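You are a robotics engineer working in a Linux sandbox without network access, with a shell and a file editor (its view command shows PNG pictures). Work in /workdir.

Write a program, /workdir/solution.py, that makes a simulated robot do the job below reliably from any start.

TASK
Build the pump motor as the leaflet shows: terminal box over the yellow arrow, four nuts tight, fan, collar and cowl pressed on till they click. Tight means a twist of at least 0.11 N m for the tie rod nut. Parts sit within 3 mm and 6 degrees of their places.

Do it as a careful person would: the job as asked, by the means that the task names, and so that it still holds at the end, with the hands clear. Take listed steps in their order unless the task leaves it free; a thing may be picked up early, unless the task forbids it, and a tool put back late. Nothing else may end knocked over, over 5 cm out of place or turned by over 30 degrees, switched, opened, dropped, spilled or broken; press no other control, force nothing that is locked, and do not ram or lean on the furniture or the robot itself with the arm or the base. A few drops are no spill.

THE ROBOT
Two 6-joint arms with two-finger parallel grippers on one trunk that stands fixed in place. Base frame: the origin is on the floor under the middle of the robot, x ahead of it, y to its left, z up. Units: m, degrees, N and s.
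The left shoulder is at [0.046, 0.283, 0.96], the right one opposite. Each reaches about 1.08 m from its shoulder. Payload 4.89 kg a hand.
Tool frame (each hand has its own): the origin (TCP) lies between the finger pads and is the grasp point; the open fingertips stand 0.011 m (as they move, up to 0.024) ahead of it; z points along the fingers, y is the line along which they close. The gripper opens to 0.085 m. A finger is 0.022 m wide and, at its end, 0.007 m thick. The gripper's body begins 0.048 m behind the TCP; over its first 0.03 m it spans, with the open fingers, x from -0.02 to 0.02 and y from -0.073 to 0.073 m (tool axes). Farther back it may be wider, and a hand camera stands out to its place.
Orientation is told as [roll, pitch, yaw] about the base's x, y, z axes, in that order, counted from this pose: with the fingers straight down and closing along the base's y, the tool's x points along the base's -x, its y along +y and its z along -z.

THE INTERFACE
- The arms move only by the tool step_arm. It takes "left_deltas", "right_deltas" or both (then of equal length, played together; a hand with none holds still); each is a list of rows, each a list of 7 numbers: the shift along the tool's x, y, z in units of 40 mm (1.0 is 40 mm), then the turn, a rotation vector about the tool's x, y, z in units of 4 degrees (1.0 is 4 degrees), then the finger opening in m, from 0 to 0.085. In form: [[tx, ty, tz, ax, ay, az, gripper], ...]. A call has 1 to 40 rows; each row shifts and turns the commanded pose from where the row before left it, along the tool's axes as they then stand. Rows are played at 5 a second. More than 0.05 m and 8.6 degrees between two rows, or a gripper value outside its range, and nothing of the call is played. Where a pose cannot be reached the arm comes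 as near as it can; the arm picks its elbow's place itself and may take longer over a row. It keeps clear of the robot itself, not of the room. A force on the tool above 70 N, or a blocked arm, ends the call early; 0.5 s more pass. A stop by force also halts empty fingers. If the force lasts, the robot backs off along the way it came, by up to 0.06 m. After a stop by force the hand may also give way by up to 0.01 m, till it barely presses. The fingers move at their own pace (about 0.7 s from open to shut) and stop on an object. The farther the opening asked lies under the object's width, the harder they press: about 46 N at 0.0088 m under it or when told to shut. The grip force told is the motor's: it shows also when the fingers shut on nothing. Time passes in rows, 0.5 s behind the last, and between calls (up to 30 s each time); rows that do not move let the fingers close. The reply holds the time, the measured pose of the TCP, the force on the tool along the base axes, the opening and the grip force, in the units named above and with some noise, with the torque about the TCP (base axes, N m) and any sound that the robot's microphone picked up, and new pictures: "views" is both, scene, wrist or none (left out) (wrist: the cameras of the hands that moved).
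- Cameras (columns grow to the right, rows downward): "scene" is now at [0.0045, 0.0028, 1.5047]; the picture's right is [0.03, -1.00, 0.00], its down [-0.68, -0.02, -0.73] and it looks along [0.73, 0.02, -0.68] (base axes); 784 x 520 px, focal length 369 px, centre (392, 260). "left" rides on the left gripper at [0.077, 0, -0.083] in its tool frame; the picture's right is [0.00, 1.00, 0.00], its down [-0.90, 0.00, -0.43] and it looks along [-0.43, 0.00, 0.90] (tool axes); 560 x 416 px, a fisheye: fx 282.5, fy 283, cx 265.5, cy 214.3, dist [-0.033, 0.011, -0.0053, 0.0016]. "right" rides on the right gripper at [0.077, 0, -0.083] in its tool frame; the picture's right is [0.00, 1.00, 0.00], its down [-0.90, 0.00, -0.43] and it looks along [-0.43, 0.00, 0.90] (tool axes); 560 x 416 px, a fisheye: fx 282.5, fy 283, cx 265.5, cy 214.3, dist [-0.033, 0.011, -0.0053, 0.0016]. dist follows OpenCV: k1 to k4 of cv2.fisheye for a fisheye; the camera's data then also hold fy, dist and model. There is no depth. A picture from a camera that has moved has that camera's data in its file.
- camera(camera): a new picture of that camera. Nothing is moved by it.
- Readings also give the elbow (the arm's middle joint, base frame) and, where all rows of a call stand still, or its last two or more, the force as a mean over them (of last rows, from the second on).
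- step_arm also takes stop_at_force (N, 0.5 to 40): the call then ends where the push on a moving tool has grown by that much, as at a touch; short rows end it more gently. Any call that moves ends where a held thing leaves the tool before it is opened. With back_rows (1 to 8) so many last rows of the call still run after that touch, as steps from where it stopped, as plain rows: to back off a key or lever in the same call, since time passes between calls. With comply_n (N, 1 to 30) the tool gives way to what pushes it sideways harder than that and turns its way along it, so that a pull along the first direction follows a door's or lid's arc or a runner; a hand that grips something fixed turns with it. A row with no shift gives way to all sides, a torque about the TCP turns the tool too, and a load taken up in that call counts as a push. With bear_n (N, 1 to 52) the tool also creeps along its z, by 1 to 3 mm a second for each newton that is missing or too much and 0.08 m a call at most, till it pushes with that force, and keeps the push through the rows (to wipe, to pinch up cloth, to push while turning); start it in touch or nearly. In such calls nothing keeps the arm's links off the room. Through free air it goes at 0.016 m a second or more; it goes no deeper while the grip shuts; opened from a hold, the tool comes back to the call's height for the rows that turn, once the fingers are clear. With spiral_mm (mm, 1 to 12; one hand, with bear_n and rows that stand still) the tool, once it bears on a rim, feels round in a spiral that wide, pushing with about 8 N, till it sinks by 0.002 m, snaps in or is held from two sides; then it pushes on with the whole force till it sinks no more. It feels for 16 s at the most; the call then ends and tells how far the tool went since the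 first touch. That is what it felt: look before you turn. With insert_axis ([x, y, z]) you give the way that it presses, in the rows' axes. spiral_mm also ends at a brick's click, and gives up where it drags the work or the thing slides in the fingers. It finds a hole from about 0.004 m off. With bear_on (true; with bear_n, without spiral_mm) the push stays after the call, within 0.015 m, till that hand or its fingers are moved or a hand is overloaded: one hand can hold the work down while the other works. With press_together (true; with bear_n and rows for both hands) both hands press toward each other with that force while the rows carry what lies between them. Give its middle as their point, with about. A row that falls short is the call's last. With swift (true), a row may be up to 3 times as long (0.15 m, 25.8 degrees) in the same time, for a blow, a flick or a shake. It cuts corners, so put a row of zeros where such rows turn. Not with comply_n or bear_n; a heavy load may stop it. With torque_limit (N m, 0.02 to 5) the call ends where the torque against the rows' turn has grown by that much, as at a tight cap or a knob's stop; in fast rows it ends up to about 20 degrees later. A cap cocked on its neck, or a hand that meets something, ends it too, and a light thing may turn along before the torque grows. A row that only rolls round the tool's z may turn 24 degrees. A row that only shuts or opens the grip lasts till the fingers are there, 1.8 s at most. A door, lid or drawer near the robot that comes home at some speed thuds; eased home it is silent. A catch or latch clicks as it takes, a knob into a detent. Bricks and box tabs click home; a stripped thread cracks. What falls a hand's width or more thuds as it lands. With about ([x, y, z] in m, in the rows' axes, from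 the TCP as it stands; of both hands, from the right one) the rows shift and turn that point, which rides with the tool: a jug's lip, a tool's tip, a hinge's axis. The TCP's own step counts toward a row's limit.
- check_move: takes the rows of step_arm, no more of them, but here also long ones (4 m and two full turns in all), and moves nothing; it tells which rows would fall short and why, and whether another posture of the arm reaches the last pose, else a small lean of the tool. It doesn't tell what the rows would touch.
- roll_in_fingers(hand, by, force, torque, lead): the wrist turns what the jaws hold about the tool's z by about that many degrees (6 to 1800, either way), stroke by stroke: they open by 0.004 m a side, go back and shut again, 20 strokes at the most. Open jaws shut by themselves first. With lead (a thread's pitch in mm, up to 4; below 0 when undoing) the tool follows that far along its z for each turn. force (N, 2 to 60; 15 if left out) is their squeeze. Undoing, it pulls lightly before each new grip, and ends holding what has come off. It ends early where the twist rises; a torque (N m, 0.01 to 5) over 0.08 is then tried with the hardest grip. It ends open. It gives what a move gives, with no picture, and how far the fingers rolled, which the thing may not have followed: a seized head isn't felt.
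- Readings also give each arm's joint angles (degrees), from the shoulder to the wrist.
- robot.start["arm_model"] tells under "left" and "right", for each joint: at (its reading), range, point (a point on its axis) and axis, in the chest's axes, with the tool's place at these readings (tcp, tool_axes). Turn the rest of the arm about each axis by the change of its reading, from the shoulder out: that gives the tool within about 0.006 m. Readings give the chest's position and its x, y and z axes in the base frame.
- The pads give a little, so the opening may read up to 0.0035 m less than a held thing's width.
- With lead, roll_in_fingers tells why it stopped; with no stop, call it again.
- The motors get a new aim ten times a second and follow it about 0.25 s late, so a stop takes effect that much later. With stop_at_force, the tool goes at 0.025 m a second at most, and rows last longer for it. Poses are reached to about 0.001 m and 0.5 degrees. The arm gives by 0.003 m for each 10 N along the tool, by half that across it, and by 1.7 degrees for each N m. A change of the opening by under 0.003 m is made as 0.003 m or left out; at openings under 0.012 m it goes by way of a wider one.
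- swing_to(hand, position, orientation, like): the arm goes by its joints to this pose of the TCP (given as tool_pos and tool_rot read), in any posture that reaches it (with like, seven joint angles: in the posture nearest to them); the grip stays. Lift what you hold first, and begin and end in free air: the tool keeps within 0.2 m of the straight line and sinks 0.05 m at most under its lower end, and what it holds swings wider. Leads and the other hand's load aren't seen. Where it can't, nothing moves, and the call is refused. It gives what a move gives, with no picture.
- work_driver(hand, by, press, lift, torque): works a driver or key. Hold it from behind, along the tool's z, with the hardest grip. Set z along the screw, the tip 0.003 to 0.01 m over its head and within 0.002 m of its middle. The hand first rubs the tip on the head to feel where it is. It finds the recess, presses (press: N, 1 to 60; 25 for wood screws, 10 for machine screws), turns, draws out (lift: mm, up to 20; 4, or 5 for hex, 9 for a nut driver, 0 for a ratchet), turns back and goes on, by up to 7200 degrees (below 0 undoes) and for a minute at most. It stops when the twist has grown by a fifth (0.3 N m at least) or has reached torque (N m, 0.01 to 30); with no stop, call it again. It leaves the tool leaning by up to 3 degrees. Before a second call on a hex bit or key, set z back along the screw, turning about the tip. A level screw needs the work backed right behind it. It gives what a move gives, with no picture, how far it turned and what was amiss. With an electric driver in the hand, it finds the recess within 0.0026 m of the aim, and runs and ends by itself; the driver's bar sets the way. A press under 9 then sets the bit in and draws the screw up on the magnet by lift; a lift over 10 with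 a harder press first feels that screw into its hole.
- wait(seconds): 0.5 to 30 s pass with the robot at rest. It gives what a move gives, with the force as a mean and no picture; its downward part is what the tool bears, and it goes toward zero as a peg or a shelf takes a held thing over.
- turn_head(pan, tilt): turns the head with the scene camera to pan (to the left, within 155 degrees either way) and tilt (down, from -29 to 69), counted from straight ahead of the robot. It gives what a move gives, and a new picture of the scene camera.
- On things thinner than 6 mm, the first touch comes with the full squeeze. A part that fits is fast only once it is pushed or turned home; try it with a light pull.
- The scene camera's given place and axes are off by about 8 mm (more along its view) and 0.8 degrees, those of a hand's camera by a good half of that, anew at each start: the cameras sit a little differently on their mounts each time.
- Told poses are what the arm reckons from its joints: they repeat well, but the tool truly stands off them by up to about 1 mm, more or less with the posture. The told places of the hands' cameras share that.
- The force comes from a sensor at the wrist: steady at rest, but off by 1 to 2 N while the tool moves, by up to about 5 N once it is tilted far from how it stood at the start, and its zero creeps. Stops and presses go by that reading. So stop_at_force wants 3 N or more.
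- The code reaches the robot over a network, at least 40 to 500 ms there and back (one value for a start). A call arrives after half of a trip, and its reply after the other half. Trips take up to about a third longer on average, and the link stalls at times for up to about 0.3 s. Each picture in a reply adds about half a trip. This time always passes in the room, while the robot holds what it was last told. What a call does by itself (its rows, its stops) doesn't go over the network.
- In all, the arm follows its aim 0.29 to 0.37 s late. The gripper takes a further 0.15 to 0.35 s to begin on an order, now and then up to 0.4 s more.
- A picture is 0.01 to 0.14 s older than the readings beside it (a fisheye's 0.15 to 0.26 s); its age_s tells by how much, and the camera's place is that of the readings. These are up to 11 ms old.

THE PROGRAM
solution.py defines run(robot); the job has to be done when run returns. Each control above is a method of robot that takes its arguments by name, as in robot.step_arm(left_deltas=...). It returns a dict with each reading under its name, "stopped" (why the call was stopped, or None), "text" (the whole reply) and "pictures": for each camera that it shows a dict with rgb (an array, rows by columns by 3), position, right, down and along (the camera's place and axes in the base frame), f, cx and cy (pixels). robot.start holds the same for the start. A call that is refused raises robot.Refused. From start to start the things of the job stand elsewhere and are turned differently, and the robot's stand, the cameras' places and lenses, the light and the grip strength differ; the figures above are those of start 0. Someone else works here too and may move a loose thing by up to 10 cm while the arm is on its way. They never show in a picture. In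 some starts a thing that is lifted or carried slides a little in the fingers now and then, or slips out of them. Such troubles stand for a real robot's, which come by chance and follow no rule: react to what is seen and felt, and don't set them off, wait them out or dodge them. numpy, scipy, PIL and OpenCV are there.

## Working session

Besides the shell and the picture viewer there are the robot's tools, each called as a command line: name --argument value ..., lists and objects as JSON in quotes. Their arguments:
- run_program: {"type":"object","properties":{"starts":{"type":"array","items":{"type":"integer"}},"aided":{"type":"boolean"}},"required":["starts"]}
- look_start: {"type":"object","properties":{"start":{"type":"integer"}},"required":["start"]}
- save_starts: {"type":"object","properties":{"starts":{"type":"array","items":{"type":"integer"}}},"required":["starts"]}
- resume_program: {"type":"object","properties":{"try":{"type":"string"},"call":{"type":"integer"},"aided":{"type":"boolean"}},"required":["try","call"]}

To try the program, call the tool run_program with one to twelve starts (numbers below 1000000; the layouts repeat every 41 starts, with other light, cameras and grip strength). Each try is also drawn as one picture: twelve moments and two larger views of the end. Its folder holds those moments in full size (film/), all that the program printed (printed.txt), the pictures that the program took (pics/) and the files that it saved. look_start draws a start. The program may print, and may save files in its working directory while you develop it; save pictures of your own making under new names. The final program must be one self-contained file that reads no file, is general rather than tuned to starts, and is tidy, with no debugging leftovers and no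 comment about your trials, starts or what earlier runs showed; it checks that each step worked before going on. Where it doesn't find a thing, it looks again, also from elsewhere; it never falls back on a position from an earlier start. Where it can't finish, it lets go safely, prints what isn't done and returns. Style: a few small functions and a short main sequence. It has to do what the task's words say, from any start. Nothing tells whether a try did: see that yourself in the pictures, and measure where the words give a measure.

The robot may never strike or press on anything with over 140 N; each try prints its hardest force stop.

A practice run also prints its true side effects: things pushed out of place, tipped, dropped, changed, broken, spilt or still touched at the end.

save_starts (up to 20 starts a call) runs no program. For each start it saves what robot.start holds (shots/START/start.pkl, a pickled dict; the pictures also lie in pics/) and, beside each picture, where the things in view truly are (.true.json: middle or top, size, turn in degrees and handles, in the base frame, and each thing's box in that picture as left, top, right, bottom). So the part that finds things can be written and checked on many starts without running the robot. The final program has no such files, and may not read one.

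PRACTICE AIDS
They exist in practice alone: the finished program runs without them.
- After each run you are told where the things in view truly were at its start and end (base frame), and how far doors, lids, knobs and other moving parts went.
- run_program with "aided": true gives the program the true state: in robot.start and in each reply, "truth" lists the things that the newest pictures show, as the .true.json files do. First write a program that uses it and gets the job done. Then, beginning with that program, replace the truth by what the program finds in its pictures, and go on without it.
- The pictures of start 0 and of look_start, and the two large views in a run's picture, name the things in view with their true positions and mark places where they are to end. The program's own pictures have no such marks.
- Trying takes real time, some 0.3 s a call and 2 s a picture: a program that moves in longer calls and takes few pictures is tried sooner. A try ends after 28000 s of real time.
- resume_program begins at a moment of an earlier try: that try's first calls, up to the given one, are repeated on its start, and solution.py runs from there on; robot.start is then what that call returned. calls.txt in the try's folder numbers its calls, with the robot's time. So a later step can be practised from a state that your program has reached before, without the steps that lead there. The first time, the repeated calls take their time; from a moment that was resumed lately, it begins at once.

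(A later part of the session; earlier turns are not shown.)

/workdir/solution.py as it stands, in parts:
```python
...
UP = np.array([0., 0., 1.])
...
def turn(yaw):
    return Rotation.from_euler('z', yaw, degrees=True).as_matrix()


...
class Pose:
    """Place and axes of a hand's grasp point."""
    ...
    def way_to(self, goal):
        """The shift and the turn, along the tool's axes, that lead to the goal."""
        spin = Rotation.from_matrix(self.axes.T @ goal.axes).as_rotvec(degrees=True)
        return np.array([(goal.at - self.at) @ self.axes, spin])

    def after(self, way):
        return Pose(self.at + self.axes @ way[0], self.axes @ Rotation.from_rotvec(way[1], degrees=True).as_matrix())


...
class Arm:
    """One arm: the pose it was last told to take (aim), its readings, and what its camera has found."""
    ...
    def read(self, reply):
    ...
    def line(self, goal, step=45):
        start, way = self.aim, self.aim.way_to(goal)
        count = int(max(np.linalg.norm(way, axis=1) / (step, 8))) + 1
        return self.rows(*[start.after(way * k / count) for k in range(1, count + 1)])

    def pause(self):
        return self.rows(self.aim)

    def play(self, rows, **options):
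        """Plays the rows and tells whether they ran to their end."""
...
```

```bash
cd /workdir; ls runs | tail -20; for s in 2 3; do echo == $s; cat runs/032_start$s/notes.txt | cut -c1-220; done
```

```text
029_start1
029_start12
029_start16
029_start2
029_start20
029_start25
029_start3
029_start31
029_start37
029_start4
029_start8
030_start1
030_start2
030_start3
030_start4
031_start4
032_start1
032_start2
032_start3
032_start4
== 2
31 36 jig [849.6  39.7 740.9] -0.2   w85.1 F(-1 1 1)
31 36 survey [('stator', 976, -143, 740, 27), ('cowl', 1042, -313, 738, 0), ('fan', 818, -258, 740, 0), ('fan', 626, -220, 741, 0), ('nut', 675, -80, 741, 11), ('nut', 730, -91, 741, 0), ('nut', 749, -153, 740, 2), ('nut
63 84 jig [849.3  39.4 740.1] -0.1   w85.1 F(0 -1 -0)
63 84 survey [('rear e', 955, 347, 740, -10), ('rotor', 869, 240, 743, 0), ('bearin', 674, 215, 740, 0), ('bearin', 768, 287, 740, 0), ('wave w', 729, 369, 754, 0)]   w85.1 F(0 -1 -0)
75 113 gripped wave w true (730 369 754) d (1.0 -0.2 0.0) y-90 t0  w34.0 F(0 0 1)
80 120 above wave w true (851 39 937) d (1.2 -0.4 0.2) y-90 t0 togo (0.5 -0.0 144.2) w34.0 F(0 -0 0)
83 132 lowered wave w true (850 40 793) d (0.7 0.4 -0.2) y-90 t0 togo (-0.0 0.2 0.6) w34.0 F(0 0 3)
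88 137 washer [0. 0. 0.] 0.85 [5.7, 7.7]   w42.2 F(0 -0 0)
101 160 gripped bearin true (675 215 740) d (1.6 0.2 -0.1) y-110 t0  w34.8 F(0 -0 1)
106 167 above bearin true (851 39 932) d (1.6 0.2 -0.0) y-92 t0 togo (0.2 -0.6 148.4) w34.8 F(-0 0 -0)
109 179 lowered bearin true (850 40 789) d (0.8 0.4 -0.0) y-92 t0 togo (-0.1 0.3 5.4) w34.8 F(0 0 -1)
112 183 pushed bearin true (850 40 789) d (0.9 0.3 0.1) y-92 t1 togo (-0.1 0.0 -0.1) w34.8 F(-4 2 14)
129 206 pushed bearin true (850 40 784) d (0.6 1.3 -7.2) y-92 t0 togo (0.2 -0.3 -5.3) w14.4 F(-9 2 44)
130 208 pressed bearin true (850 40 784) d (0.7 1.1 -7.6) y-92 t0 togo (0.1 -0.4 1.2) w13.7 F(0 -0 1)
143 224 gripped rotor true (870 239 745) d (1.4 -0.2 0.5) y-90 t1  w11.5 F(0 -0 1)
149 236 above rotor true (850 40 807) d (1.2 0.4 0.1) y-78 t0 togo (-0.2 -0.1 48.8) w11.5 F(0 1 -7)
152 243 lowered rotor true (851 39 759) d (0.3 0.7 0.3) y-78 t0 togo (0.6 -0.3 0.6) w11.5 F(0 0 -7)
155 247 pushed rotor true (850 39 758) d (-0.3 0.8 0.5) y-78 t0 togo (-0.6 -0.0 -0.8) w11.5 F(-1 1 10)
172 274 gripped stator true (976 -144 740) d (-0.3 -0.0 -0.6) y-64 t0  w40.0 F(1 2 2)
174 278   STOP stopped in row 5 (right hand): the held thing left the tool; the commanded pose is now the measured one
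174 278 SLIP stator true (960 -155 740) d (-16.0 -10.4 -119.3) y-62 t0  w20.4 F(-1 1 1)
188 298 survey [('stator', 961, -154, 739, 29), ('cowl', 1042, -313, 739, 0), ('fan', 818, -258, 739, 0), ('fan', 625, -220, 740, 0), ('nut', 730, -91, 740, -1), ('nut', 749, -153, 740, 3), ('nut', 675, -80, 740, 14), ('
200 323 gripped stator true (960 -155 740) d (-1.1 0.1 -0.4) y-63 t0  w40.3 F(0 1 2)
205 332 above stator true (850 40 931) d (-0.5 0.1 -1.2) y-90 t0 togo (0.3 -0.0 139.1) w40.0 F(-1 1 -12)
208 343 lowered stator true (850 39 792) d (-0.1 -0.2 -0.9) y-90 t0 togo (-0.0 -0.3 0.0) w40.0 F(-0 2 -11)
210 346 pushed stator true (850 39 792) d (-0.3 0.0 -1.2) y-90 t1 togo (-0.5 -0.4 -0.3) w40.0 F(-1 1 4)
227 375 gripped bearin true (769 287 740) d (1.3 0.1 -0.1) y-70 t0  w34.8 F(0 -0 1)
232 382 above bearin true (850 39 934) d (1.2 0.2 0.2) y-59 t0 togo (-0.5 -0.6 67.7) w34.8 F(0 0 0)
235 390 lowered bearin true (850 39 866) d (0.9 -0.7 -0.2) y-59 t0 togo (-0.2 0.3 0.1) w34.8 F(0 0 0)
238 394 pushed bearin true (850 39 866) d (0.4 -0.7 0.0) y-59 t0 togo (0.3 0.2 -0.2) w34.8 F(-1 1 16)
254 420 gripped rear e true (957 347 740) d (1.3 -0.2 -0.3) y-99 t0  w45.5 F(-0 -1 1)
257 426   STOP stopped in row 9 (left hand): the held thing left the tool; the commanded pose is now the measured one
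257 426 SLIP rear e true (864 25 855) d (15.0 -14.5 -77.9) y-178 t65  w35.2 F(0 -0 0)
270 443 survey []   w85.1 F(1 -1 0)
270 443 miss None   w85.1 F(1 -1 0)
283 459 survey []   w85.1 F(0 -1 1)
283 459 miss None   w85.1 F(0 -1 1)
296 476 survey []   w85.1 F(-0 -1 1)
296 476 miss None   w85.1 F(-0 -1 1)
309 493 survey []   w85.1 F(0 -1 1)
309 493 miss None   w85.1 F(0 -1 1)
322 509 survey []   w85.1 F(-0 -1 1)
322 509 miss None   w85.1 F(-0 -1 1)
335 528 survey []   w85.1 F(1 -1 0)
== 3
31 34 jig [849.2  40.5 740.2] -0.3   w85.3 F(1 1 1)
31 34 survey [('stator', 870, -106, 739, 12), ('cowl', 1007, -290, 738, 0), ('fan', 839, -240, 739, 0), ('collar', 783, -333, 739, 0), ('nut', 636, -131, 740, -25), ('nut', 705, -227, 739, 30), ('nut', 761, -42, 740, 2),
63 79 jig [849.9  39.9 739.5] 0.2   w85.3 F(-0 -1 1)
63 79 survey [('rear e', 912, 416, 741, 34), ('rotor', 869, 240, 743, 0), ('bearin', 647, 227, 740, 0), ('bearin', 781, 160, 738, 0), ('wave w', 729, 370, 753, 0)]   w85.3 F(-0 -1 1)
75 107 gripped wave w true (730 369 754) d (0.6 -0.6 0.5) y-90 t0  w34.0 F(-0 -0 1)
80 114 above wave w true (850 40 938) d (0.7 -0.0 -0.0) y-90 t0 togo (-0.6 0.1 146.0) w34.0 F(-0 0 0)
83 125 lowered wave w true (850 40 794) d (0.6 0.2 0.9) y-90 t0 togo (-0.5 -0.1 1.1) w34.0 F(-0 0 3)
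88 131 washer [0. 0. 0.] 0.82 [5.8, 7.8]   w42.0 F(-0 0 0)
101 151 gripped bearin true (648 227 740) d (0.4 0.0 0.2) y-55 t0  w34.9 F(0 0 1)
106 158 above bearin true (849 39 933) d (-0.1 -0.1 0.0) y-37 t0 togo (-0.8 -0.8 150.0) w34.9 F(0 -0 -0)
109 169 lowered bearin true (850 40 789) d (0.4 -0.3 -0.3) y-36 t0 togo (-0.3 0.4 6.3) w34.9 F(0 0 2)
112 173 lowered bearin true (851 40 790) d (0.4 -0.2 0.3) y-36 t0 togo (0.8 0.2 6.7) w34.9 F(-1 -0 1)
115 178 lowered bearin true (850 39 789) d (0.8 -0.7 -0.2) y-36 t0 togo (-0.8 -0.1 6.2) w34.9 F(0 0 1)
118 182 lowered bearin true (850 40 789) d (-0.3 -0.5 -0.1) y-37 t0 togo (0.4 0.6 6.1) w34.9 F(0 0 1)
121 186 lowered bearin true (850 40 789) d (-0.2 -0.3 -0.4) y-36 t0 togo (0.3 0.4 6.4) w34.9 F(-0 3 -1)
124 190 lowered bearin true (850 40 789) d (-0.2 -0.2 -0.4) y-36 t0 togo (0.2 0.3 6.4) w34.9 F(2 1 3)
127 194 lowered bearin true (850 40 790) d (0.0 -0.0 0.5) y-36 t0 togo (0.2 0.1 6.5) w34.9 F(1 3 -3)
130 198 lowered bearin true (852 40 791) d (0.6 -0.5 0.4) y-36 t0 togo (1.4 0.6 7.6) w34.9 F(-0 -1 0)
133 203 lowered bearin true (850 39 789) d (0.7 -0.8 -0.1) y-36 t0 togo (-0.5 -0.1 6.1) w34.9 F(3 2 -1)
136 207 lowered bearin true (850 40 789) d (0.8 0.1 -0.2) y-36 t1 togo (-0.9 0.1 6.2) w34.9 F(2 -3 -1)
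139 211 lowered bearin true (851 38 791) d (0.7 -0.4 0.1) y-37 t0 togo (0.5 -1.5 7.9) w34.9 F(-0 1 1)
142 216 lowered bearin true (849 40 789) d (-0.2 -0.4 -0.2) y-37 t0 togo (-0.7 0.5 6.2) w34.9 F(0 0 1)
145 220 lowered bearin true (850 39 789) d (0.5 -0.8 -0.4) y-37 t0 togo (-0.1 -0.3 6.4) w34.9 F(-4 4 -2)
165 262 gripped bearin true (649 227 740) d (0.1 0.0 1.2) y-55 t0  w34.9 F(0 -0 0)
170 270 above bearin true (850 39 933) d (0.4 -0.7 1.4) y-37 t0 togo (-0.3 -0.2 148.6) w34.9 F(-0 1 -0)
173 281 lowered bearin true (851 40 789) d (0.6 -0.0 1.0) y-37 t0 togo (0.5 0.2 5.0) w34.9 F(1 0 0)
176 284 pushed bearin true (851 40 788) d (0.6 0.2 1.0) y-37 t0 togo (-0.1 -0.4 -1.0) w34.9 F(-4 2 15)
193 307 pushed bearin true (851 40 784) d (2.0 0.2 -7.0) y-36 t0 togo (-0.3 -0.2 -4.5) w14.5 F(-9 2 43)
194 309 pressed bearin true (851 40 784) d (2.1 0.0 -7.1) y-36 t0 togo (-0.6 0.1 1.0) w13.7 F(1 -0 1)
207 323 gripped rotor true (870 240 745) d (1.2 -0.3 0.4) y-90 t0  w11.5 F(0 -0 0)
213 335 above rotor true (852 40 807) d (0.9 0.0 0.3) y-77 t0 togo (0.6 -0.2 49.2) w11.5 F(-0 0 -7)
216 341 lowered rotor true (851 40 758) d (0.2 -0.1 0.2) y-77 t1 togo (0.6 -0.1 0.3) w11.5 F(-1 0 -6)
219 344 pushed rotor true (851 40 758) d (0.9 0.1 0.2) y-78 t0 togo (-0.1 0.0 0.2) w11.5 F(-2 1 12)
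236 370 gripped stator true (870 -108 740) d (-0.1 -0.5 0.2) y-78 t0  w40.3 F(1 1 2)
241 378 above stator true (850 40 932) d (0.2 -0.2 -0.4) y-90 t1 togo (-0.2 -0.1 140.0) w39.9 F(-0 1 -12)
244 388 lowered stator true (850 40 792) d (-0.1 0.1 -0.9) y-90 t0 togo (0.3 -0.1 0.6) w39.9 F(0 1 -11)
246 391 pushed stator true (850 40 792) d (0.2 -0.6 -0.2) y-90 t1 togo (-0.4 0.4 -0.6) w39.9 F(-0 -2 3)
263 420 gripped bearin true (781 160 740) d (0.4 -0.4 0.7) y-58 t0  w34.9 F(0 0 -0)
268 428 above bearin true (850 40 935) d (-0.2 -0.3 1.2) y7 t0 togo (0.2 0.4 68.3) w34.9 F(0 0 -1)
271 435 lowered bearin true (850 40 866) d (0.2 -0.1 -2.0) y9 t0 togo (-0.2 0.2 2.5) w34.9 F(-0 0 3)
274 438 pushed bearin true (850 40 866) d (-0.2 0.0 -1.9) y9 t0 togo (0.3 -0.1 -0.1) w34.9 F(-0 1 18)
290 463 gripped rear e true (913 416 740) d (0.3 0.1 0.4) y-56 t0  w46.0 F(-1 -0 0)
295 471 above rear e true (850 39 932) d (-0.0 -0.5 0.6) y-90 t0 togo (0.1 -0.5 67.8) w46.0 F(-1 -0 -2)
297 476   STOP stopped in row 15 (left hand): the held thing left the tool; the commanded pose is now the measured one
297 476 SLIP rear e true (850 39 863) d (0.0 -1.3 -11.5) y-90 t2  w12.0 F(-0 0 2)
311 492 survey []   w85.3 F(0 -0 -1)
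311 492 miss None   w85.3 F(0 -0 -1)
324 507 survey []   w85.3 F(-0 -0 -1)
324 507 miss None   w85.3 F(-0 -0 -1)
337 525 survey []   w85.3 F(0 -1 -1)
337 525 miss None   w85.3 F(0 -1 -1)
350 540 survey []   w85.3 F(0 -0 -0)
350 540 miss None   w85.3 F(0 -0 -0)
363 555 survey []   w85.3 F(0 -1 -1)
363 555 miss None   w85.3 F(0 -1 -1)
376 573 survey []   w85.3 F(0 -1 -1)
```

```bash
cd /workdir; ls runs/032_start2 runs/032_start2/film; cat runs/032_start2/printed.txt; grep -n -i "left the" runs/03*/calls.txt | cut -c1-250 | head; tail -5 runs/032_start2/calls.txt | cut -c1-300
```

```text
runs/032_start2:
calls.txt
film
film.png
log.pkl
notes.txt
pics
printed.txt
solution.py

runs/032_start2/film:
00_0s.png
01_26s.png
02_61s.png
03_81s.png
04_113s.png
05_146s.png
06_187s.png
07_236s.png
08_292s.png
09_347s.png
10_435s.png
11_534s.png
Looking again: the stator housing slipped out.
Looking again: the rear end shield slipped out.
Not done: no rear end shield could be picked up. Still to fit: rear end shield, nut, nut, nut, nut, fan, collar, cowl
332 525.4 s camera
333 527.6 s step_arm
334 528.6 s step_arm
335 528.9 s camera
336 533.5 s step_arm
```

```bash
cd /workdir; ls; ls shots | head -50 | tr '\n' ' '; python - <<'E'
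import json,glob
f=sorted(glob.glob('shots/2/pics/*scene*.true.json'))[0]
d=json.load(open(f))
for o in (d if isinstance(d,list) else d.get('things',d)):
    print(json.dumps(o)[:420])
E
```

```text
dev
pics
runs
shots
solution.py
start0
0 1 10 11 12 13 14 15 16 17 18 19 2 20 21 22 23 24 25 26 27 28 29 3 30 31 32 33 34 35 36 37 38 39 4 5 6 7 8 9 {"name": "wave washer", "centre": [0.73, 0.37, 0.755], "size": [0.034, 0.034, 0.002], "yaw": -90.0, "tilt": 0, "foot_top_z": [0.754, 0.756], "box": [270, 272, 282, 281]}
{"name": "orange-sealed bearing", "centre": [0.675, 0.215, 0.745], "size": [0.035, 0.035, 0.011], "yaw": -110.0, "tilt": 0, "foot_top_z": [0.74, 0.751], "box": [320, 288, 333, 300]}
{"name": "orange-sealed bearing", "centre": [0.769, 0.287, 0.745], "size": [0.035, 0.035, 0.011], "yaw": -70.0, "tilt": 0, "foot_top_z": [0.74, 0.751], "box": [301, 265, 313, 275]}
{"name": "motor rotor", "centre": [0.87, 0.24, 0.825], "size": [0.051, 0.051, 0.16], "yaw": -90.0, "tilt": 0, "foot_top_z": [0.745, 0.905], "box": [316, 205, 335, 242]}
{"name": "upright stator housing", "centre": [0.966, -0.149, 0.778], "size": [0.104, 0.128, 0.076], "yaw": -64.0, "tilt": 0, "foot_top_z": [0.74, 0.816], "box": [431, 204, 467, 242]}
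{"name": "rear end shield", "centre": [0.957, 0.348, 0.749], "size": [0.094, 0.094, 0.019], "yaw": -99.0, "tilt": 0, "foot_top_z": [0.74, 0.759], "box": [282, 219, 317, 241]}
{"name": "tie rod nut", "centre": [0.675, -0.08, 0.745], "size": [0.012, 0.01, 0.009], "yaw": -107.0, "tilt": 0, "foot_top_z": [0.74, 0.749]}
{"name": "tie rod nut", "centre": [0.75, -0.153, 0.745], "size": [0.012, 0.01, 0.009], "yaw": -59.0, "tilt": 0, "foot_top_z": [0.74, 0.749]}
{"name": "cooling fan", "centre": [0.818, -0.258, 0.751], "size": [0.078, 0.078, 0.022], "yaw": -101.0, "tilt": 0, "foot_top_z": [0.74, 0.762], "box": [475, 252, 502, 272]}
{"name": "fan collar", "centre": [0.627, -0.226, 0.744], "size": [0.022, 0.022, 0.008], "yaw": -87.0, "tilt": 0, "foot_top_z": [0.74, 0.748], "box": [483, 307, 492, 316]}
{"name": "fan cowl", "centre": [1.042, -0.313, 0.765], "size": [0.092, 0.092, 0.05], "yaw": -72.0, "tilt": 0, "foot_top_z": [0.74, 0.79], "box": [480, 206, 509, 228]}
{"name": "nut driver", "centre": [0.703, 0.062, 0.755], "size": [0.229, 0.034, 0.03], "yaw": -71.0, "tilt": 0, "foot_top_z": [0.74, 0.77], "handles": [[0.681, 0.126, 0.755]], "box": [341, 276, 420, 300]}
```

```bash
cd /workdir; python - <<'E'
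import pickle, numpy as np, cv2
L=pickle.load(open('runs/032_start3/log.pkl','rb'))
for i,e in enumerate(L):
    if 'inspect' in e['where'] or 'note' in e['where']: print(i,e['n'],e['side'],e['where'][-3:], e['state']['hold'] and e['state']['hold'][0])
E
```

```text
20 69 left ['take', 'inspect', 'look'] None
21 72 left ['take', 'inspect', 'look'] None
22 80 left ['insert', 'note', 'look'] wave washer
24 95 left ['take', 'inspect', 'look'] None
25 98 left ['take', 'inspect', 'look'] None
26 106 left ['insert', 'note', 'look'] bearing
27 159 left ['take', 'inspect', 'look'] None
28 162 left ['take', 'inspect', 'look'] None
29 170 left ['insert', 'note', 'look'] bearing
30 201 left ['take', 'inspect', 'look'] None
31 204 left ['take', 'inspect', 'look'] None
32 213 left ['insert', 'note', 'look'] rotor
33 230 right ['take', 'inspect', 'look'] None
34 233 right ['take', 'inspect', 'look'] None
35 241 right ['insert', 'note', 'look'] stator housing
36 257 left ['take', 'inspect', 'look'] None
37 260 left ['take', 'inspect', 'look'] None
38 268 left ['insert', 'note', 'look'] bearing
39 284 left ['take', 'inspect', 'look'] None
40 287 left ['take', 'inspect', 'look'] None
41 295 left ['insert', 'note', 'look'] rear end shield
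```

```bash
cd /workdir; python - <<'E'
import pickle, numpy as np, cv2
L=pickle.load(open('runs/032_start3/log.pkl','rb'))
ims=[L[i]['pic']['rgb'] for i in (40,41,34,35)]
ims=[cv2.resize(im[60:416,60:480],None,fx=1.7,fy=1.7,interpolation=cv2.INTER_CUBIC) for im in ims]
cv2.imwrite('dev/v.png',np.vstack([np.hstack(ims[:2]),np.hstack(ims[2:])])[...,::-1])
E
```

```text
(no output)
```

View /workdir/dev/v.png

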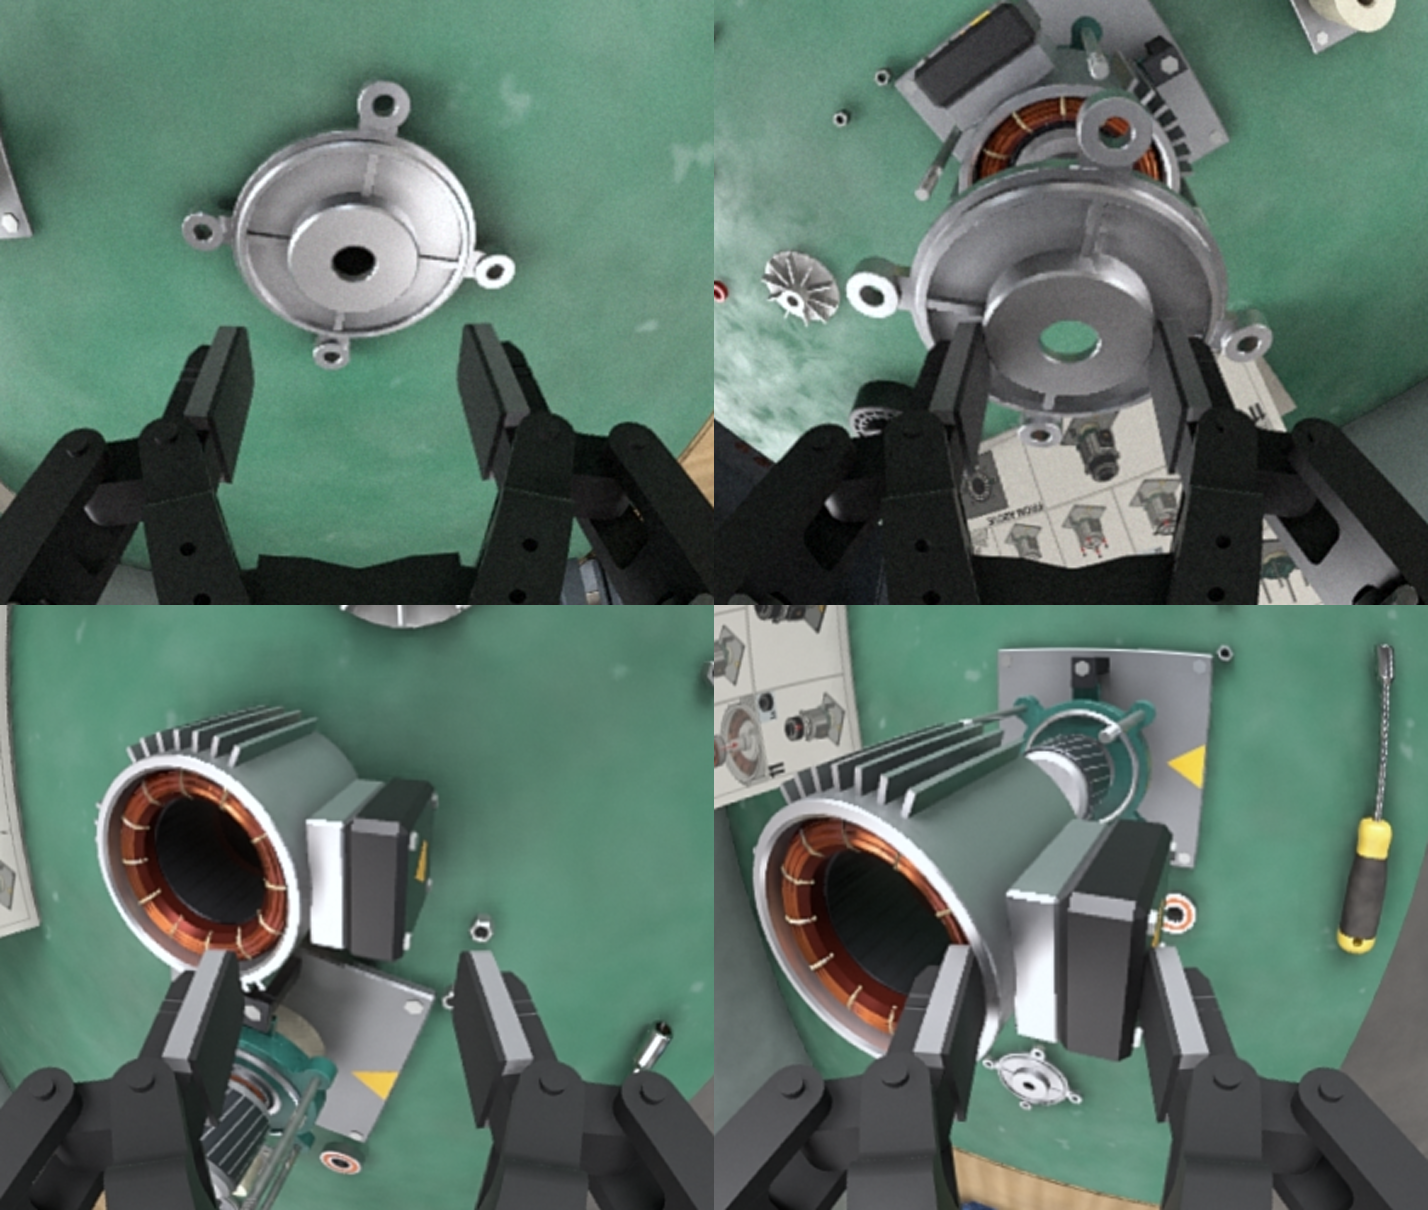

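```bash
cd /workdir; ls dev; sed -n 250,260p runs/032_start2/calls.txt; sed -n 286,298p runs/032_start3/calls.txt; tail -40 runs/031_start4/solution.py
```

```text
__pycache__
ba.py
base0.py
base1.py
base2.py
build.sh
cal0.pkl
cal_jig.pkl
cal_sift.pkl
cam.py
cases.pkl
cases.py
crops.py
data.py
det.py
drift_model.py
exp_drift.py
fing.py
fing2.py
geo.py
inhand.py
kin.py
mont.py
padcal.py
padcal2.py
padfit.py
part1.py
part2.py
part3.py
v.png
v1
vis.py
wrap.py
zfix.py
250 414.2 s step_arm
251 414.4 s camera
252 415.8 s step_arm
253 418.0 s step_arm
254 420.1 s step_arm
255 421.7 s step_arm
256 424.1 s step_arm
257 426.9 s step_arm
258 428.9 s step_arm
259 431.7 s step_arm
260 432.8 s step_arm
286 457.8 s step_arm
287 457.9 s camera
288 459.2 s step_arm
289 461.3 s step_arm
290 463.6 s step_arm
291 465.2 s step_arm
292 467.6 s step_arm
293 470.4 s step_arm
294 471.3 s step_arm
295 471.4 s camera
296 472.6 s step_arm
297 476.5 s step_arm
298 477.8 s step_arm
def run(robot):
    job = Job(robot)
    try:
        build(job)
    except Failure as failure:
        print('Not done:', failure)

def run(robot):
    arm = Arm(robot, 'right')
    foot = np.array([820., -200, 950])
    h = arm.heading(foot)
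    def show(tag, ref):
        e = Rotation.from_matrix(ref.axes.T @ arm.pose.axes).as_rotvec(degrees=True)
        print(tag, (arm.pose.at - ref.at).round(2).tolist(), e.round(2).tolist())
    home = grip_pose(NUT_STEP, foot, h, 33)
    arm.play(arm.line(home) + arm.rows(home)); show('start', home)
    # tiny rows
    for size in (0.1, 0.15, 0.27):
        p = arm.aim
        arm.play(arm.rows(*[p + np.array([size * k, 0, 0]) for k in range(1, 40)]) + arm.rows(arm.aim)); show('tiny %s' % size, arm.aim)
        arm.play(arm.line(home) + arm.rows(home)); show('back', home)
    for mode, pace in (('swift', 24), ('plain', 8)):
        for k in range(6):
            rows = nut_arc(arm, foot, h, h + 60, pace) + arm.rows(arm.aim) + nut_arc(arm, foot, h + 60, h - 60, pace * 5 / 6 if mode == 'swift' else pace) + arm.rows(arm.aim) + nut_arc(arm, foot, h - 60, h, pace)
            rows += arm.rows(arm.aim)
            arm.play(rows, **({'swift': True} if mode == 'swift' else {})); show(mode, home)
    for k in range(6):
        rows = nut_arc(arm, foot, h, h + 60, 8) + arm.rows(arm.aim)
        arm.play(rows); show('half+', arm.aim)
        rows = nut_arc(arm, foot, h + 60, h, 8) + arm.rows(arm.aim)
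        arm.play(rows); show('half-', arm.aim)
    for k in range(8):
        arm.play(arm.rows(arm.aim)); show('still', arm.aim)
    for k in range(6):
        arm.play(arm.line(arm.aim + UP * -6, 2) + arm.rows(arm.aim)); show('down', arm.aim)
    for k in range(6):
        arm.play(arm.line(arm.aim + UP * -6, 2), stop_at_force=8); show('feel', arm.aim)
    for k in range(3):
        arm.play(arm.line(arm.aim + UP * 6, 6) + arm.rows(arm.aim)); show('up', arm.aim)
        arm.play(arm.line(arm.aim + UP * -6, 2), stop_at_force=8); show('feel', arm.aim)
```

```bash
cd /workdir; cat > dev/exp_a.py <<'E'

def run(robot):
    s = robot.start
    print([k for k in s if not k.startswith(('left','right'))])
    def mk(side):
        a = Arm.__new__(Arm); a.robot, a.side, a.sign = robot, side, 1 if side == 'left' else -1
        a.shoulder = np.array([46, 283 * a.sign, 960.]); a.mount, a.opening, a.clicked, a.hold, a.parts = np.zeros(6), 0, False, None, []
        a.read(robot.wait(seconds=0.5)); a.aim = a.pose
        return a
    arm = mk('left')
    def show(tag):
        r = robot.wait(seconds=0.5) if tag == 'w' else robot.camera(camera='left')
        o = [o for o in r['truth'] if o['name'] == 'rear end shield']
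        if o:
            o = o[0]; f = np.r_[o['centre'][:2], o['foot_top_z'][0]] * 1000
            print(tag, arm.pose.at.round(1), (f - arm.pose.at).round(1), o['yaw'], o['tilt'], round(arm.width, 1), arm.force.round(1), arm.stopped)
    show('c')
    start = arm.aim
    yaw0 = np.degrees(np.arctan2(start.axes[1, 2], start.axes[0, 2]))
    print(yaw0)
    goal = Pose(np.array([850, 40, start.at[2]]), turn(9) @ start.axes)
    arm.play(arm.line(goal) + arm.pause()); show('c')
    for k in range(4):
        show('w')
E
cat dev/part[123].py dev/exp_a.py > solution.py
```

```text
(no output)
```

resume_program --try "032_start2" --call 256 --aided true

```text
start 2: the program ran to its end; ended at 434 s after 8 calls; force stops 0; side effects: none; picture: runs/033_start2/film.png
truly, at the start (base frame, m): wave washer middle [0.73, 0.37, 0.755], turned -90.0 degrees; orange-sealed bearing middle [0.675, 0.215, 0.745], turned -110.0 degrees; orange-sealed bearing middle [0.769, 0.287, 0.745], turned -70.0 degrees; motor rotor middle [0.87, 0.24, 0.825], turned -90.0 degrees; upright stator housing middle [0.966, -0.149, 0.778], turned -64.0 degrees; rear end shield middle [0.957, 0.348, 0.749], turned -99.0 degrees; tie rod nut middle [0.675, -0.08, 0.745], turned -107.0 degrees; tie rod nut middle [0.75, -0.153, 0.745], turned -59.0 degrees; cooling fan middle [0.818, -0.258, 0.751], turned -101.0 degrees; fan collar middle [0.627, -0.226, 0.744], turned -87.0 degrees; fan cowl middle [1.042, -0.313, 0.765], turned -72.0 degrees; nut driver middle [0.703, 0.062, 0.755], turned -71.0 degrees
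truly, at the end (base frame, m): motor rotor middle [0.85, 0.039, 0.838], turned -80.0 degrees; upright stator housing middle [0.838, 0.039, 0.83], turned -90.0 degrees; rear end shield middle [0.85, 0.039, 0.878], turned -108.0 degrees; tie rod nut middle [0.675, -0.08, 0.745], turned -107.0 degrees; tie rod nut middle [0.731, -0.091, 0.745], turned -60.0 degrees; tie rod nut middle [0.793, -0.139, 0.745], turned -96.0 degrees; tie rod nut middle [0.75, -0.153, 0.745], turned -59.0 degrees; cooling fan middle [0.818, -0.258, 0.751], turned -101.0 degrees; fan collar middle [0.627, -0.226, 0.744], turned -87.0 degrees; fan cowl middle [1.042, -0.313, 0.765], turned -72.0 degrees; nut driver middle [0.703, 0.062, 0.755], turned -71.0 degrees
['stopped', 'text', 'time_s', 'chest position', 'chest axes', 'head pan, tilt', 'truth', 'pictures', 'arm_model']
c [958.  347.3 968.8] [ -1.   -0.3 -36.8] -99.0 0 45.5 [-0.3 -1.  -1.2] None
-3.7483963257781574
c [850.   39.9 969.9] [   0.    -0.9 -106.9] -108.0 6 35.2 [-0.1 -0.5  0.6] stopped in row 9 (left hand): the held thing left the tool; the commanded pose is now the measured one
w [850.   39.9 969.9] [   0.    -0.9 -106.9] -108.0 6 35.2 [-0.1 -0.5  0.6] stopped in row 9 (left hand): the held thing left the tool; the commanded pose is now the measured one
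w [850.   39.9 969.9] [   0.    -0.9 -106.9] -108.0 6 35.2 [-0.1 -0.5  0.6] stopped in row 9 (left hand): the held thing left the tool; the commanded pose is now the measured one
w [850.   39.9 969.9] [   0.    -0.9 -106.9] -108.0 6 35.2 [-0.1 -0.5  0.6] stopped in row 9 (left hand): the held thing left the tool; the commanded pose is now the measured one
w [850.   39.9 969.9] [   0.    -0.9 -106.9] -108.0 6 35.2 [-0.1 -0.5  0.6] stopped in row 9 (left hand): the held thing left the tool; the commanded pose is now the measured one
```

```bash
cd /workdir; python - <<'E'
s=open('dev/exp_a.py').read()
s=s[:s.index("    arm.play(arm.line(goal) + arm.pause()); show('c')")]
s+='''    for k in range(1, 17):
        way = start.way_to(goal)
        arm.play(arm.line(start.after(way * k / 16), 10)); show('w')
        if arm.stopped: break
    for k in range(3): show('w')
'''
s=s.replace("turn(9) @ start.axes","turn(-81) @ start.axes") if False else s
open('dev/exp_a.py','w').write(s)
E
cat dev/part[123].py dev/exp_a.py > solution.py
```

```text
(no output)
```

resume_program --try "032_start2" --call 256 --aided true

```text
start 2: the program ran to its end; ended at 472 s after 37 calls; force stops 0; side effects: mo shield is still touched; picture: runs/034_start2/film.png
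truly, at the start (base frame, m): wave washer middle [0.73, 0.37, 0.755], turned -90.0 degrees; orange-sealed bearing middle [0.675, 0.215, 0.745], turned -110.0 degrees; orange-sealed bearing middle [0.769, 0.287, 0.745], turned -70.0 degrees; motor rotor middle [0.87, 0.24, 0.825], turned -90.0 degrees; upright stator housing middle [0.966, -0.149, 0.778], turned -64.0 degrees; rear end shield middle [0.957, 0.348, 0.749], turned -99.0 degrees; tie rod nut middle [0.675, -0.08, 0.745], turned -107.0 degrees; tie rod nut middle [0.75, -0.153, 0.745], turned -59.0 degrees; cooling fan middle [0.818, -0.258, 0.751], turned -101.0 degrees; fan collar middle [0.627, -0.226, 0.744], turned -87.0 degrees; fan cowl middle [1.042, -0.313, 0.765], turned -72.0 degrees; nut driver middle [0.703, 0.062, 0.755], turned -71.0 degrees
truly, at the end (base frame, m): orange-sealed bearing middle [0.851, 0.039, 0.871], turned -59.0 degrees; motor rotor middle [0.851, 0.04, 0.838], turned -77.0 degrees; upright stator housing middle [0.838, 0.039, 0.83], turned -90.0 degrees; rear end shield middle [0.85, 0.04, 0.942], turned -90.0 degrees; tie rod nut middle [0.675, -0.08, 0.745], turned -107.0 degrees; cooling fan middle [0.818, -0.258, 0.751], turned -101.0 degrees; fan collar middle [0.627, -0.226, 0.744], turned -87.0 degrees; fan cowl middle [1.042, -0.313, 0.765], turned -72.0 degrees; nut driver middle [0.703, 0.062, 0.755], turned -71.0 degrees
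['stopped', 'text', 'time_s', 'chest position', 'chest axes', 'head pan, tilt', 'truth', 'pictures', 'arm_model']
c [958.  347.3 968.8] [ -1.   -0.3 -36.8] -99.0 0 45.5 [-0.3 -1.  -1.2] None
-3.7483963257781574
w [951.  328.7 969. ] [ -1.    0.3 -37. ] -99.0 0 45.5 [ 0.1 -0.4 -1.1] None
w [944.5 309.1 969.9] [ -0.5  -0.1 -37.9] -98.0 0 45.5 [ 0.2 -0.2 -1.1] None
w [938.1 289.7 969.4] [ -1.1   0.3 -37.4] -98.0 0 45.5 [-0.2 -0.3 -0.8] None
w [931.4 270.9 969.7] [ -0.4   0.1 -37.7] -97.0 0 45.5 [ 0.1 -0.4 -1. ] None
w [924.1 251.1 969.4] [ -1.1  -0.1 -37.4] -96.0 0 45.5 [ 0.2 -0.4 -1.3] None
w [917.8 232.2 969.6] [ -0.8  -0.2 -37.6] -96.0 0 45.5 [ 0.1 -0.2 -1.3] None
w [911.  212.8 969.4] [ -1.    0.2 -37.4] -95.0 0 45.5 [ 0.  -0.4 -1.3] None
w [903.5 193.9 969.6] [ -0.5   0.1 -37.6] -95.0 0 45.5 [ 0.1 -0.5 -1. ] None
w [897.4 175.  969.7] [ -1.4   0.  -37.7] -94.0 0 45.5 [ 0.3 -0.4 -1.3] None
w [890.8 155.8 969.8] [ -0.8   0.2 -37.8] -94.0 0 45.5 [ 0.4 -0.1 -0.9] None
w [883.6 136.7 970. ] [ -0.6  -0.7 -38. ] -93.0 0 45.5 [ 0.1 -0.4 -1.5] None
w [877.4 117.8 969.5] [ -1.4   0.2 -37.5] -93.0 0 45.5 [ 0.3 -0.5 -1. ] None
w [870.5  97.6 970.4] [ -1.5   0.4 -37.4] -92.0 0 45.5 [ 0.  -0.1 -1.1] None
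w [863.6  78.5 969.7] [ -0.6   0.5 -36.7] -91.0 0 45.5 [-0.1 -0.7 -1.1] None
w [856.9  59.1 969.8] [ -0.9  -0.1 -36.8] -91.0 0 45.5 [ 0.1 -0.7 -1.4] None
w [850.6  39.9 970.2] [ -0.6   0.1 -37.2] -90.0 0 45.5 [ 0.1 -0.5 -1.2] None
w [850.6  39.9 970.2] [ -0.6   0.1 -37.2] -90.0 0 45.5 [ 0.1 -0.5 -1.2] None
w [850.6  39.9 970.2] [ -0.6   0.1 -37.2] -90.0 0 45.5 [ 0.1 -0.5 -1.2] None
w [850.6  39.9 970.2] [ -0.6   0.1 -37.2] -90.0 0 45.5 [ 0.1 -0.5 -1.2] None
```

```bash
cd /workdir; python - <<'E'
s=open('dev/exp_a.py').read()
s=s[:s.index("    for k in range(1, 17):")]
s=s.replace("r = robot.wait(seconds=0.5) if tag == 'w' else robot.camera(camera='left')","r = robot.wait(seconds=0.5) if tag == 'w' else robot.camera(camera='left')\n        if tag == 'w': arm.read(r)")
s+='''    way = start.way_to(goal)
    for k in (0.5, 0.75, 1):
        arm.play(arm.line(start.after(way * k))); show('w')
        if arm.stopped: break
    for k in range(2): show('w')
'''
open('dev/exp_a.py','w').write(s)
E
cat dev/part[123].py dev/exp_a.py > solution.py
```

```text
(no output)
```

resume_program --try "032_start2" --call 256 --aided true

```text
start 2: the program ran to its end; ended at 437 s after 10 calls; force stops 0; side effects: mo shield is still touched; picture: runs/035_start2/film.png
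truly, at the start (base frame, m): wave washer middle [0.73, 0.37, 0.755], turned -90.0 degrees; orange-sealed bearing middle [0.675, 0.215, 0.745], turned -110.0 degrees; orange-sealed bearing middle [0.769, 0.287, 0.745], turned -70.0 degrees; motor rotor middle [0.87, 0.24, 0.825], turned -90.0 degrees; upright stator housing middle [0.966, -0.149, 0.778], turned -64.0 degrees; rear end shield middle [0.957, 0.348, 0.749], turned -99.0 degrees; tie rod nut middle [0.675, -0.08, 0.745], turned -107.0 degrees; tie rod nut middle [0.75, -0.153, 0.745], turned -59.0 degrees; cooling fan middle [0.818, -0.258, 0.751], turned -101.0 degrees; fan collar middle [0.627, -0.226, 0.744], turned -87.0 degrees; fan cowl middle [1.042, -0.313, 0.765], turned -72.0 degrees; nut driver middle [0.703, 0.062, 0.755], turned -71.0 degrees
truly, at the end (base frame, m): orange-sealed bearing middle [0.851, 0.039, 0.871], turned -59.0 degrees; motor rotor middle [0.851, 0.04, 0.838], turned -77.0 degrees; upright stator housing middle [0.838, 0.039, 0.83], turned -90.0 degrees; rear end shield middle [0.849, 0.041, 0.942], turned -90.0 degrees; tie rod nut middle [0.675, -0.08, 0.745], turned -107.0 degrees; cooling fan middle [0.818, -0.258, 0.751], turned -101.0 degrees; fan collar middle [0.627, -0.226, 0.744], turned -87.0 degrees; fan cowl middle [1.042, -0.313, 0.765], turned -72.0 degrees; nut driver middle [0.703, 0.062, 0.755], turned -71.0 degrees
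['stopped', 'text', 'time_s', 'chest position', 'chest axes', 'head pan, tilt', 'truth', 'pictures', 'arm_model']
c [958.  347.3 968.8] [ -1.   -0.3 -36.8] -99.0 0 45.5 [-0.3 -1.  -1.2] None
-3.7483963257781574
w [903.9 194.2 969.8] [ -0.9  -0.2 -37.8] -95.0 0 45.5 [ 0.2 -0.8 -0.9] None
w [877.  117.  970.1] [ -1.    0.  -38.1] -93.0 0 45.5 [ 0.2 -0.6 -0.9] None
w [849.9  40.9 969.8] [ -0.9   0.1 -37.8] -90.0 0 45.5 [ 0.2 -0.5 -0.9] None
w [849.9  41.  969.9] [ -0.9   0.  -37.9] -90.0 0 45.5 [ 0.2 -0.5 -0.9] None
w [849.9  40.9 969.9] [ -0.9   0.1 -37.9] -90.0 0 45.5 [ 0.2 -0.5 -0.9] None
```

```bash
cd /workdir; python - <<'E'
s=open('dev/exp_a.py').read()
s=s[:s.index("    way = start.way_to(goal)")]
s+='''    arm.play(arm.line(goal + UP * 25) + arm.pause()); show('w')
    for k in range(2): show('w')
'''
open('dev/exp_a.py','w').write(s)
E
cat dev/part[123].py dev/exp_a.py > solution.py
```

```text
(no output)
```

resume_program --try "032_start2" --call 256 --aided true

```text
start 2: the program ran to its end; ended at 432 s after 6 calls; force stops 0; side effects: mo shield is still touched; picture: runs/036_start2/film.png
truly, at the start (base frame, m): wave washer middle [0.73, 0.37, 0.755], turned -90.0 degrees; orange-sealed bearing middle [0.675, 0.215, 0.745], turned -110.0 degrees; orange-sealed bearing middle [0.769, 0.287, 0.745], turned -70.0 degrees; motor rotor middle [0.87, 0.24, 0.825], turned -90.0 degrees; upright stator housing middle [0.966, -0.149, 0.778], turned -64.0 degrees; rear end shield middle [0.957, 0.348, 0.749], turned -99.0 degrees; tie rod nut middle [0.675, -0.08, 0.745], turned -107.0 degrees; tie rod nut middle [0.75, -0.153, 0.745], turned -59.0 degrees; cooling fan middle [0.818, -0.258, 0.751], turned -101.0 degrees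; fan collar middle [0.627, -0.226, 0.744], turned -87.0 degrees; fan cowl middle [1.042, -0.313, 0.765], turned -72.0 degrees; nut driver middle [0.703, 0.062, 0.755], turned -71.0 degrees
truly, at the end (base frame, m): orange-sealed bearing middle [0.851, 0.039, 0.871], turned -59.0 degrees; motor rotor middle [0.851, 0.04, 0.838], turned -77.0 degrees; upright stator housing middle [0.838, 0.039, 0.83], turned -90.0 degrees; rear end shield middle [0.849, 0.04, 0.967], turned -91.0 degrees; tie rod nut middle [0.675, -0.08, 0.745], turned -107.0 degrees; cooling fan middle [0.818, -0.258, 0.751], turned -101.0 degrees; fan collar middle [0.627, -0.226, 0.744], turned -87.0 degrees; fan cowl middle [1.042, -0.313, 0.765], turned -72.0 degrees; nut driver middle [0.703, 0.062, 0.755], turned -71.0 degrees
['stopped', 'text', 'time_s', 'chest position', 'chest axes', 'head pan, tilt', 'truth', 'pictures', 'arm_model']
c [958.  347.3 968.8] [ -1.   -0.3 -36.8] -99.0 0 45.5 [-0.3 -1.  -1.2] None
-3.7483963257781574
w [849.8  40.5 995.4] [ -0.8  -0.5 -37.4] -91.0 0 45.5 [ 0.1 -0.5 -1.2] None
w [849.8  40.5 995.4] [ -0.8  -0.5 -37.4] -91.0 0 45.5 [ 0.1 -0.5 -1.1] None
w [849.8  40.5 995.4] [ -0.8  -0.5 -37.4] -91.0 0 45.5 [ 0.1 -0.5 -1.1] None
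```

```bash
cd /workdir; grep -E "twist|STOP|HEARD" runs/032_start4/notes.txt | sed -E 's/true \([^)]*\) //' | cut -c1-260 | head -24; echo; grep -E "twist|STOP" runs/032_start1/notes.txt | sed -E 's/true \([^)]*\) //' | cut -c1-260 | head -30; grep stroke runs/032_start4/notes.txt | cut -c1-150 | head -8
```

```text
443 782   STOP stopped in row 5 (left hand): the held thing left the tool; the commanded pose is now the measured one
651 1332 twist -0.01 d (-0.1 0.1 -0.5) y91 t0  1/0 1/0 -4/0 -1/0 0/0 -2/0 -1/0 -8/0 -11/0 -12/0 -13/0 -16/0 -15/0 -21/0 -24/0 -23/0 -25/0 -27/0 -26/0 -28/0 F[3.0, -1.0, 2.0]  w18.0 F(0 1 2)
686 1378 twist -0.03 d (-0.1 0.1 -0.1) y-29 t0  8/0 6/0 1/0 5/0 3/0 2/0 1/0 0/0 -5/0 -1/0 -8/0 -9/0 -13/0 -12/0 -12/0 -16/0 -20/0 -18/0 -19/0 -19/0 F[-1.0, -2.0, 2.0]  w18.0 F(0 1 2)
708 1408 twist 0.13 d (-0.1 0.1 -0.0) y-63 t0  11/0 12/0 12/0 17/4 18/4 22/4 17/8 F[2.0, 1.0, 2.0]  w18.4 F(0 -0 1)
727 1433 twist 0.07 d (-0.1 0.1 0.0) y-67 t0  17/8 19/12 16/12 4/16 F[3.0, 2.0, 2.0]  w18.0 F(1 1 2)
749 1463 twist 0.13 d (-0.1 0.1 0.2) y-69 t0  11/16 5/12 -8/12 -8/4 -3/0 15/4 23/8 F[5.0, 3.0, 2.0]  w18.4 F(0 0 2)
765 1484 twist 0.14 d (-0.1 0.1 0.2) y-71 t0  24/8 F[5.0, 4.0, 2.0]  w18.4 F(1 0 2)
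783 1507 twist 0.14 d (-0.1 0.1 0.2) y-73 t0  19/12 16/12 10/16 F[8.0, 4.0, 2.0]  w18.0 F(0 1 2)
805 1536 twist 0.18 d (-0.1 0.1 0.3) y-75 t0  6/16 5/12 -9/12 -23/4 -7/0 16/4 18/8 F[2.0, 1.0, 2.0]  w18.4 F(0 0 2)
844 1586 twist 0.00 d (-0.7 -0.1 -0.5) y90 t0  3/0 0/0 3/0 0/0 4/0 0/0 -2/0 -3/0 -4/0 -7/0 -10/0 -9/0 -12/0 -13/0 -20/0 -17/0 -19/0 -21/0 -21/0 -22/0 F[0.0, 2.0, 2.0]  w18.0 F(0 1 2)
879 1631 twist 0.10 d (-0.7 -0.1 -0.1) y-29 t0  8/0 5/0 3/0 2/0 4/0 7/0 1/0 0/0 2/0 -3/0 -5/0 -5/0 -6/0 -9/0 -11/0 -11/0 -8/0 -6/0 -11/0 -10/0 F[1.0, 2.0, 5.0]  w18.0 F(0 1 2)
897 1657 twist 0.17 d (-0.7 -0.1 -0.1) y-43 t0  22/4 21/4 28/4 F[-4.0, 1.0, 1.0]  w18.0 F(0 -0 1)
936 1707 twist 0.01 d (0.5 -0.2 -0.5) y27 t0  0/0 2/0 1/0 1/0 -1/0 -1/0 -2/0 -6/0 -6/0 -8/0 -11/0 -14/0 -15/0 -18/0 -15/0 -22/0 -21/0 -26/0 -24/0 -27/0 F[3.0, -1.0, 2.0]  w18.0 F(1 1 2)
971 1752 twist 0.08 d (0.5 -0.2 -0.1) y-92 t0  3/0 6/0 6/0 3/0 5/0 4/0 2/0 1/0 -2/0 -6/0 -5/0 -5/0 -10/0 -15/0 -12/0 -15/0 -18/0 -17/0 -9/0 -6/0 F[3.0, -1.0, 2.0]  w18.0 F(0 1 2)
988 1778 twist 0.16 d (0.5 -0.2 -0.1) y-101 t0  19/0 31/4 F[5.0, -1.0, 2.0]  w18.0 F(0 -1 1)
1004 1799 twist 0.21 d (0.5 -0.2 -0.1) y-105 t0  24/4 F[4.0, 1.0, 2.0]  w18.0 F(-0 -1 1)
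1043 1851 twist 0.02 d (-0.3 0.2 -0.5) y34 t0  -2/0 4/0 1/0 -1/0 1/0 1/0 -2/0 -4/0 -4/0 -9/0 -9/0 -10/0 -17/0 -17/0 -19/0 -20/0 -21/0 -20/0 -22/0 -26/0 F[3.0, 1.0, 2.0]  w18.0 F(0 2 2)
1078 1896 twist 0.09 d (-0.3 0.2 -0.1) y-85 t0  -1/0 1/0 -1/0 1/0 -1/0 -2/0 -2/0 -8/0 -4/0 -5/0 -12/0 -9/0 -15/0 -16/0 -19/0 -20/0 -22/0 -17/0 -16/0 -6/0 F[-0.0, 2.0, 2.0]  w18.0 F(-0 1 2)
1094 1920 twist 0.19 d (-0.3 0.2 -0.1) y-90 t0  26/0 F[0.0, -0.0, 3.0]  w18.0 F(-0 -1 0)
1114 1948 twist 0.19 d (-0.1 0.1 0.4) y-75 t0  29/8 F[1.0, -1.0, 2.0]  w18.4 F(0 0 2)
1134 1977 twist 0.19 d (-0.7 -0.1 -0.1) y-43 t0  39/4 F[-3.0, 0.0, 1.0]  w18.0 F(1 -0 1)
1154 2004 twist 0.17 d (0.5 -0.2 -0.1) y-105 t0  32/4 F[4.0, 1.0, 1.0]  w18.0 F(0 -0 1)
1175 2033 twist 0.16 d (-0.3 0.2 -0.1) y-95 t0  19/4 26/4 F[1.0, -0.0, 0.0]  w18.0 F(1 -1 0)
1191 2055 twist 0.18 d (-0.3 0.2 -0.1) y-97 t0  27/8 F[1.0, 1.0, 1.0]  w18.4 F(0 -0 1)

274 469   STOP stopped in row 5 (left hand): the held thing left the tool; the commanded pose is now the measured one
467 995 twist 0.00 d (-0.5 0.5 -0.8) y148 t0  0/-1 1/-1 2/-1 1/-1 -2/-1 -3/-1 -7/-1 -9/-1 -7/-1 -6/-1 -9/-1 F[2.0, 1.0, 1.0]  w18.1 F(-1 0 -1)
502 1041 twist -0.02 d (-0.5 0.5 -0.4) y27 t0  3/-1 4/-1 5/-1 10/-1 13/-1 11/-1 16/-1 16/-1 16/-1 15/-1 20/-1 19/-1 21/-1 19/-1 15/-1 12/-1 9/-1 9/-1 8/-1 10/-1 F[4.0, 7.0, -0.0]  w18.1 F(-0 0 -1)
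525 1074 twist 0.02 d (-0.5 0.5 -0.3) y-22 t0  3/-1 12/-1 14/-1 12/-1 21/-1 19/-1 23/-1 26/-1 F[-4.0, -3.0, -5.0]  w18.1 F(-2 -2 -1)
548 1103 twist 0.16 d (-0.5 0.5 -0.2) y-62 t0  6/-1 10/-1 12/-1 14/-1 18/4 18/4 18/4 16/8 F[-3.0, 1.0, -8.0]  w18.3 F(-1 -0 -1)
564 1125 twist 0.15 d (-0.5 0.5 -0.1) y-64 t0  26/8 F[-7.0, -5.0, 0.0]  w18.1 F(-2 -2 -1)
572 1135   STOP stopped in row 1 (right hand): the held thing left the tool; the commanded pose is now the measured one
592 1159 twist 0.03 d (-0.5 0.5 0.1) y-64 t0  0/-100 5/-100 8/-100 7/-100 7/-100 10/-100 7/-100 8/-100 4/-100 0/-100 0/-100 -2/-100 -2/-100 F[-7.0, 1.0, 10.0]  w18.1 F(-0 1 -1)
612 1190 twist 0.01 d (-0.5 0.5 0.2) y-63 t0  8/16 11/12 2/8 -1/4 25/-1 F[-5.0, -3.0, -5.0]  w18.1 F(-1 -3 -1)
628 1210 twist 0.16 d (-0.5 0.5 0.2) y-66 t0  25/4 F[-4.0, 0.0, -4.0]  w18.1 F(-2 -3 -1)
644 1231 twist 0.15 d (-0.5 0.5 0.2) y-68 t0  26/8 F[-2.0, 1.0, -9.0]  w18.3 F(-1 -2 -1)
660 1252 twist 0.13 d (-0.5 0.5 0.2) y-70 t0  28/8 F[2.0, 3.0, -5.0]  w17.6 F(-2 -2 -1)
467 830 stroke [889.1  78.3 881.8] -0.15 true (889 79 882) d (-0.1 0.7 0.2) y-149 t0   w10.0 F(-3 3 2)
472 857 stroke [888.8  78.6 880.1] -0.15 true (889 79 880) d (0.2 0.4 -0.1) y-29 t0   w10.0 F(-1 0 2)
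477 882 stroke [889.   78.8 878.5] -0.18 true (889 79 878) d (-0.0 0.2 -0.5) y91 t0   w10.0 F(1 1 2)
482 908 stroke [889.1  78.9 876.8] -0.22 true (889 79 877) d (-0.1 0.1 0.2) y-149 t0   w10.0 F(-1 -1 4)
512 961 stroke [8.112e+02 8.000e-01 8.818e+02] -0.18 true (811 1 882) d (-0.2 0.2 0.2) y-151 t0   w10.0 F(1 3 2)
517 984 stroke [811.5   0.9 880.1] -0.16 true (811 1 880) d (-0.5 0.1 -0.1) y-31 t0   w10.0 F(3 1 2)
522 1009 stroke [811.8   1.1 878.5] -0.19 true (811 1 878) d (-0.8 -0.1 -0.5) y89 t0   w10.0 F(3 1 2)
527 1032 stroke [811.7   1.1 876.8] -0.22 true (811 1 877) d (-0.7 -0.1 0.2) y-150 t0   w10.0 F(-0 1 2)
```

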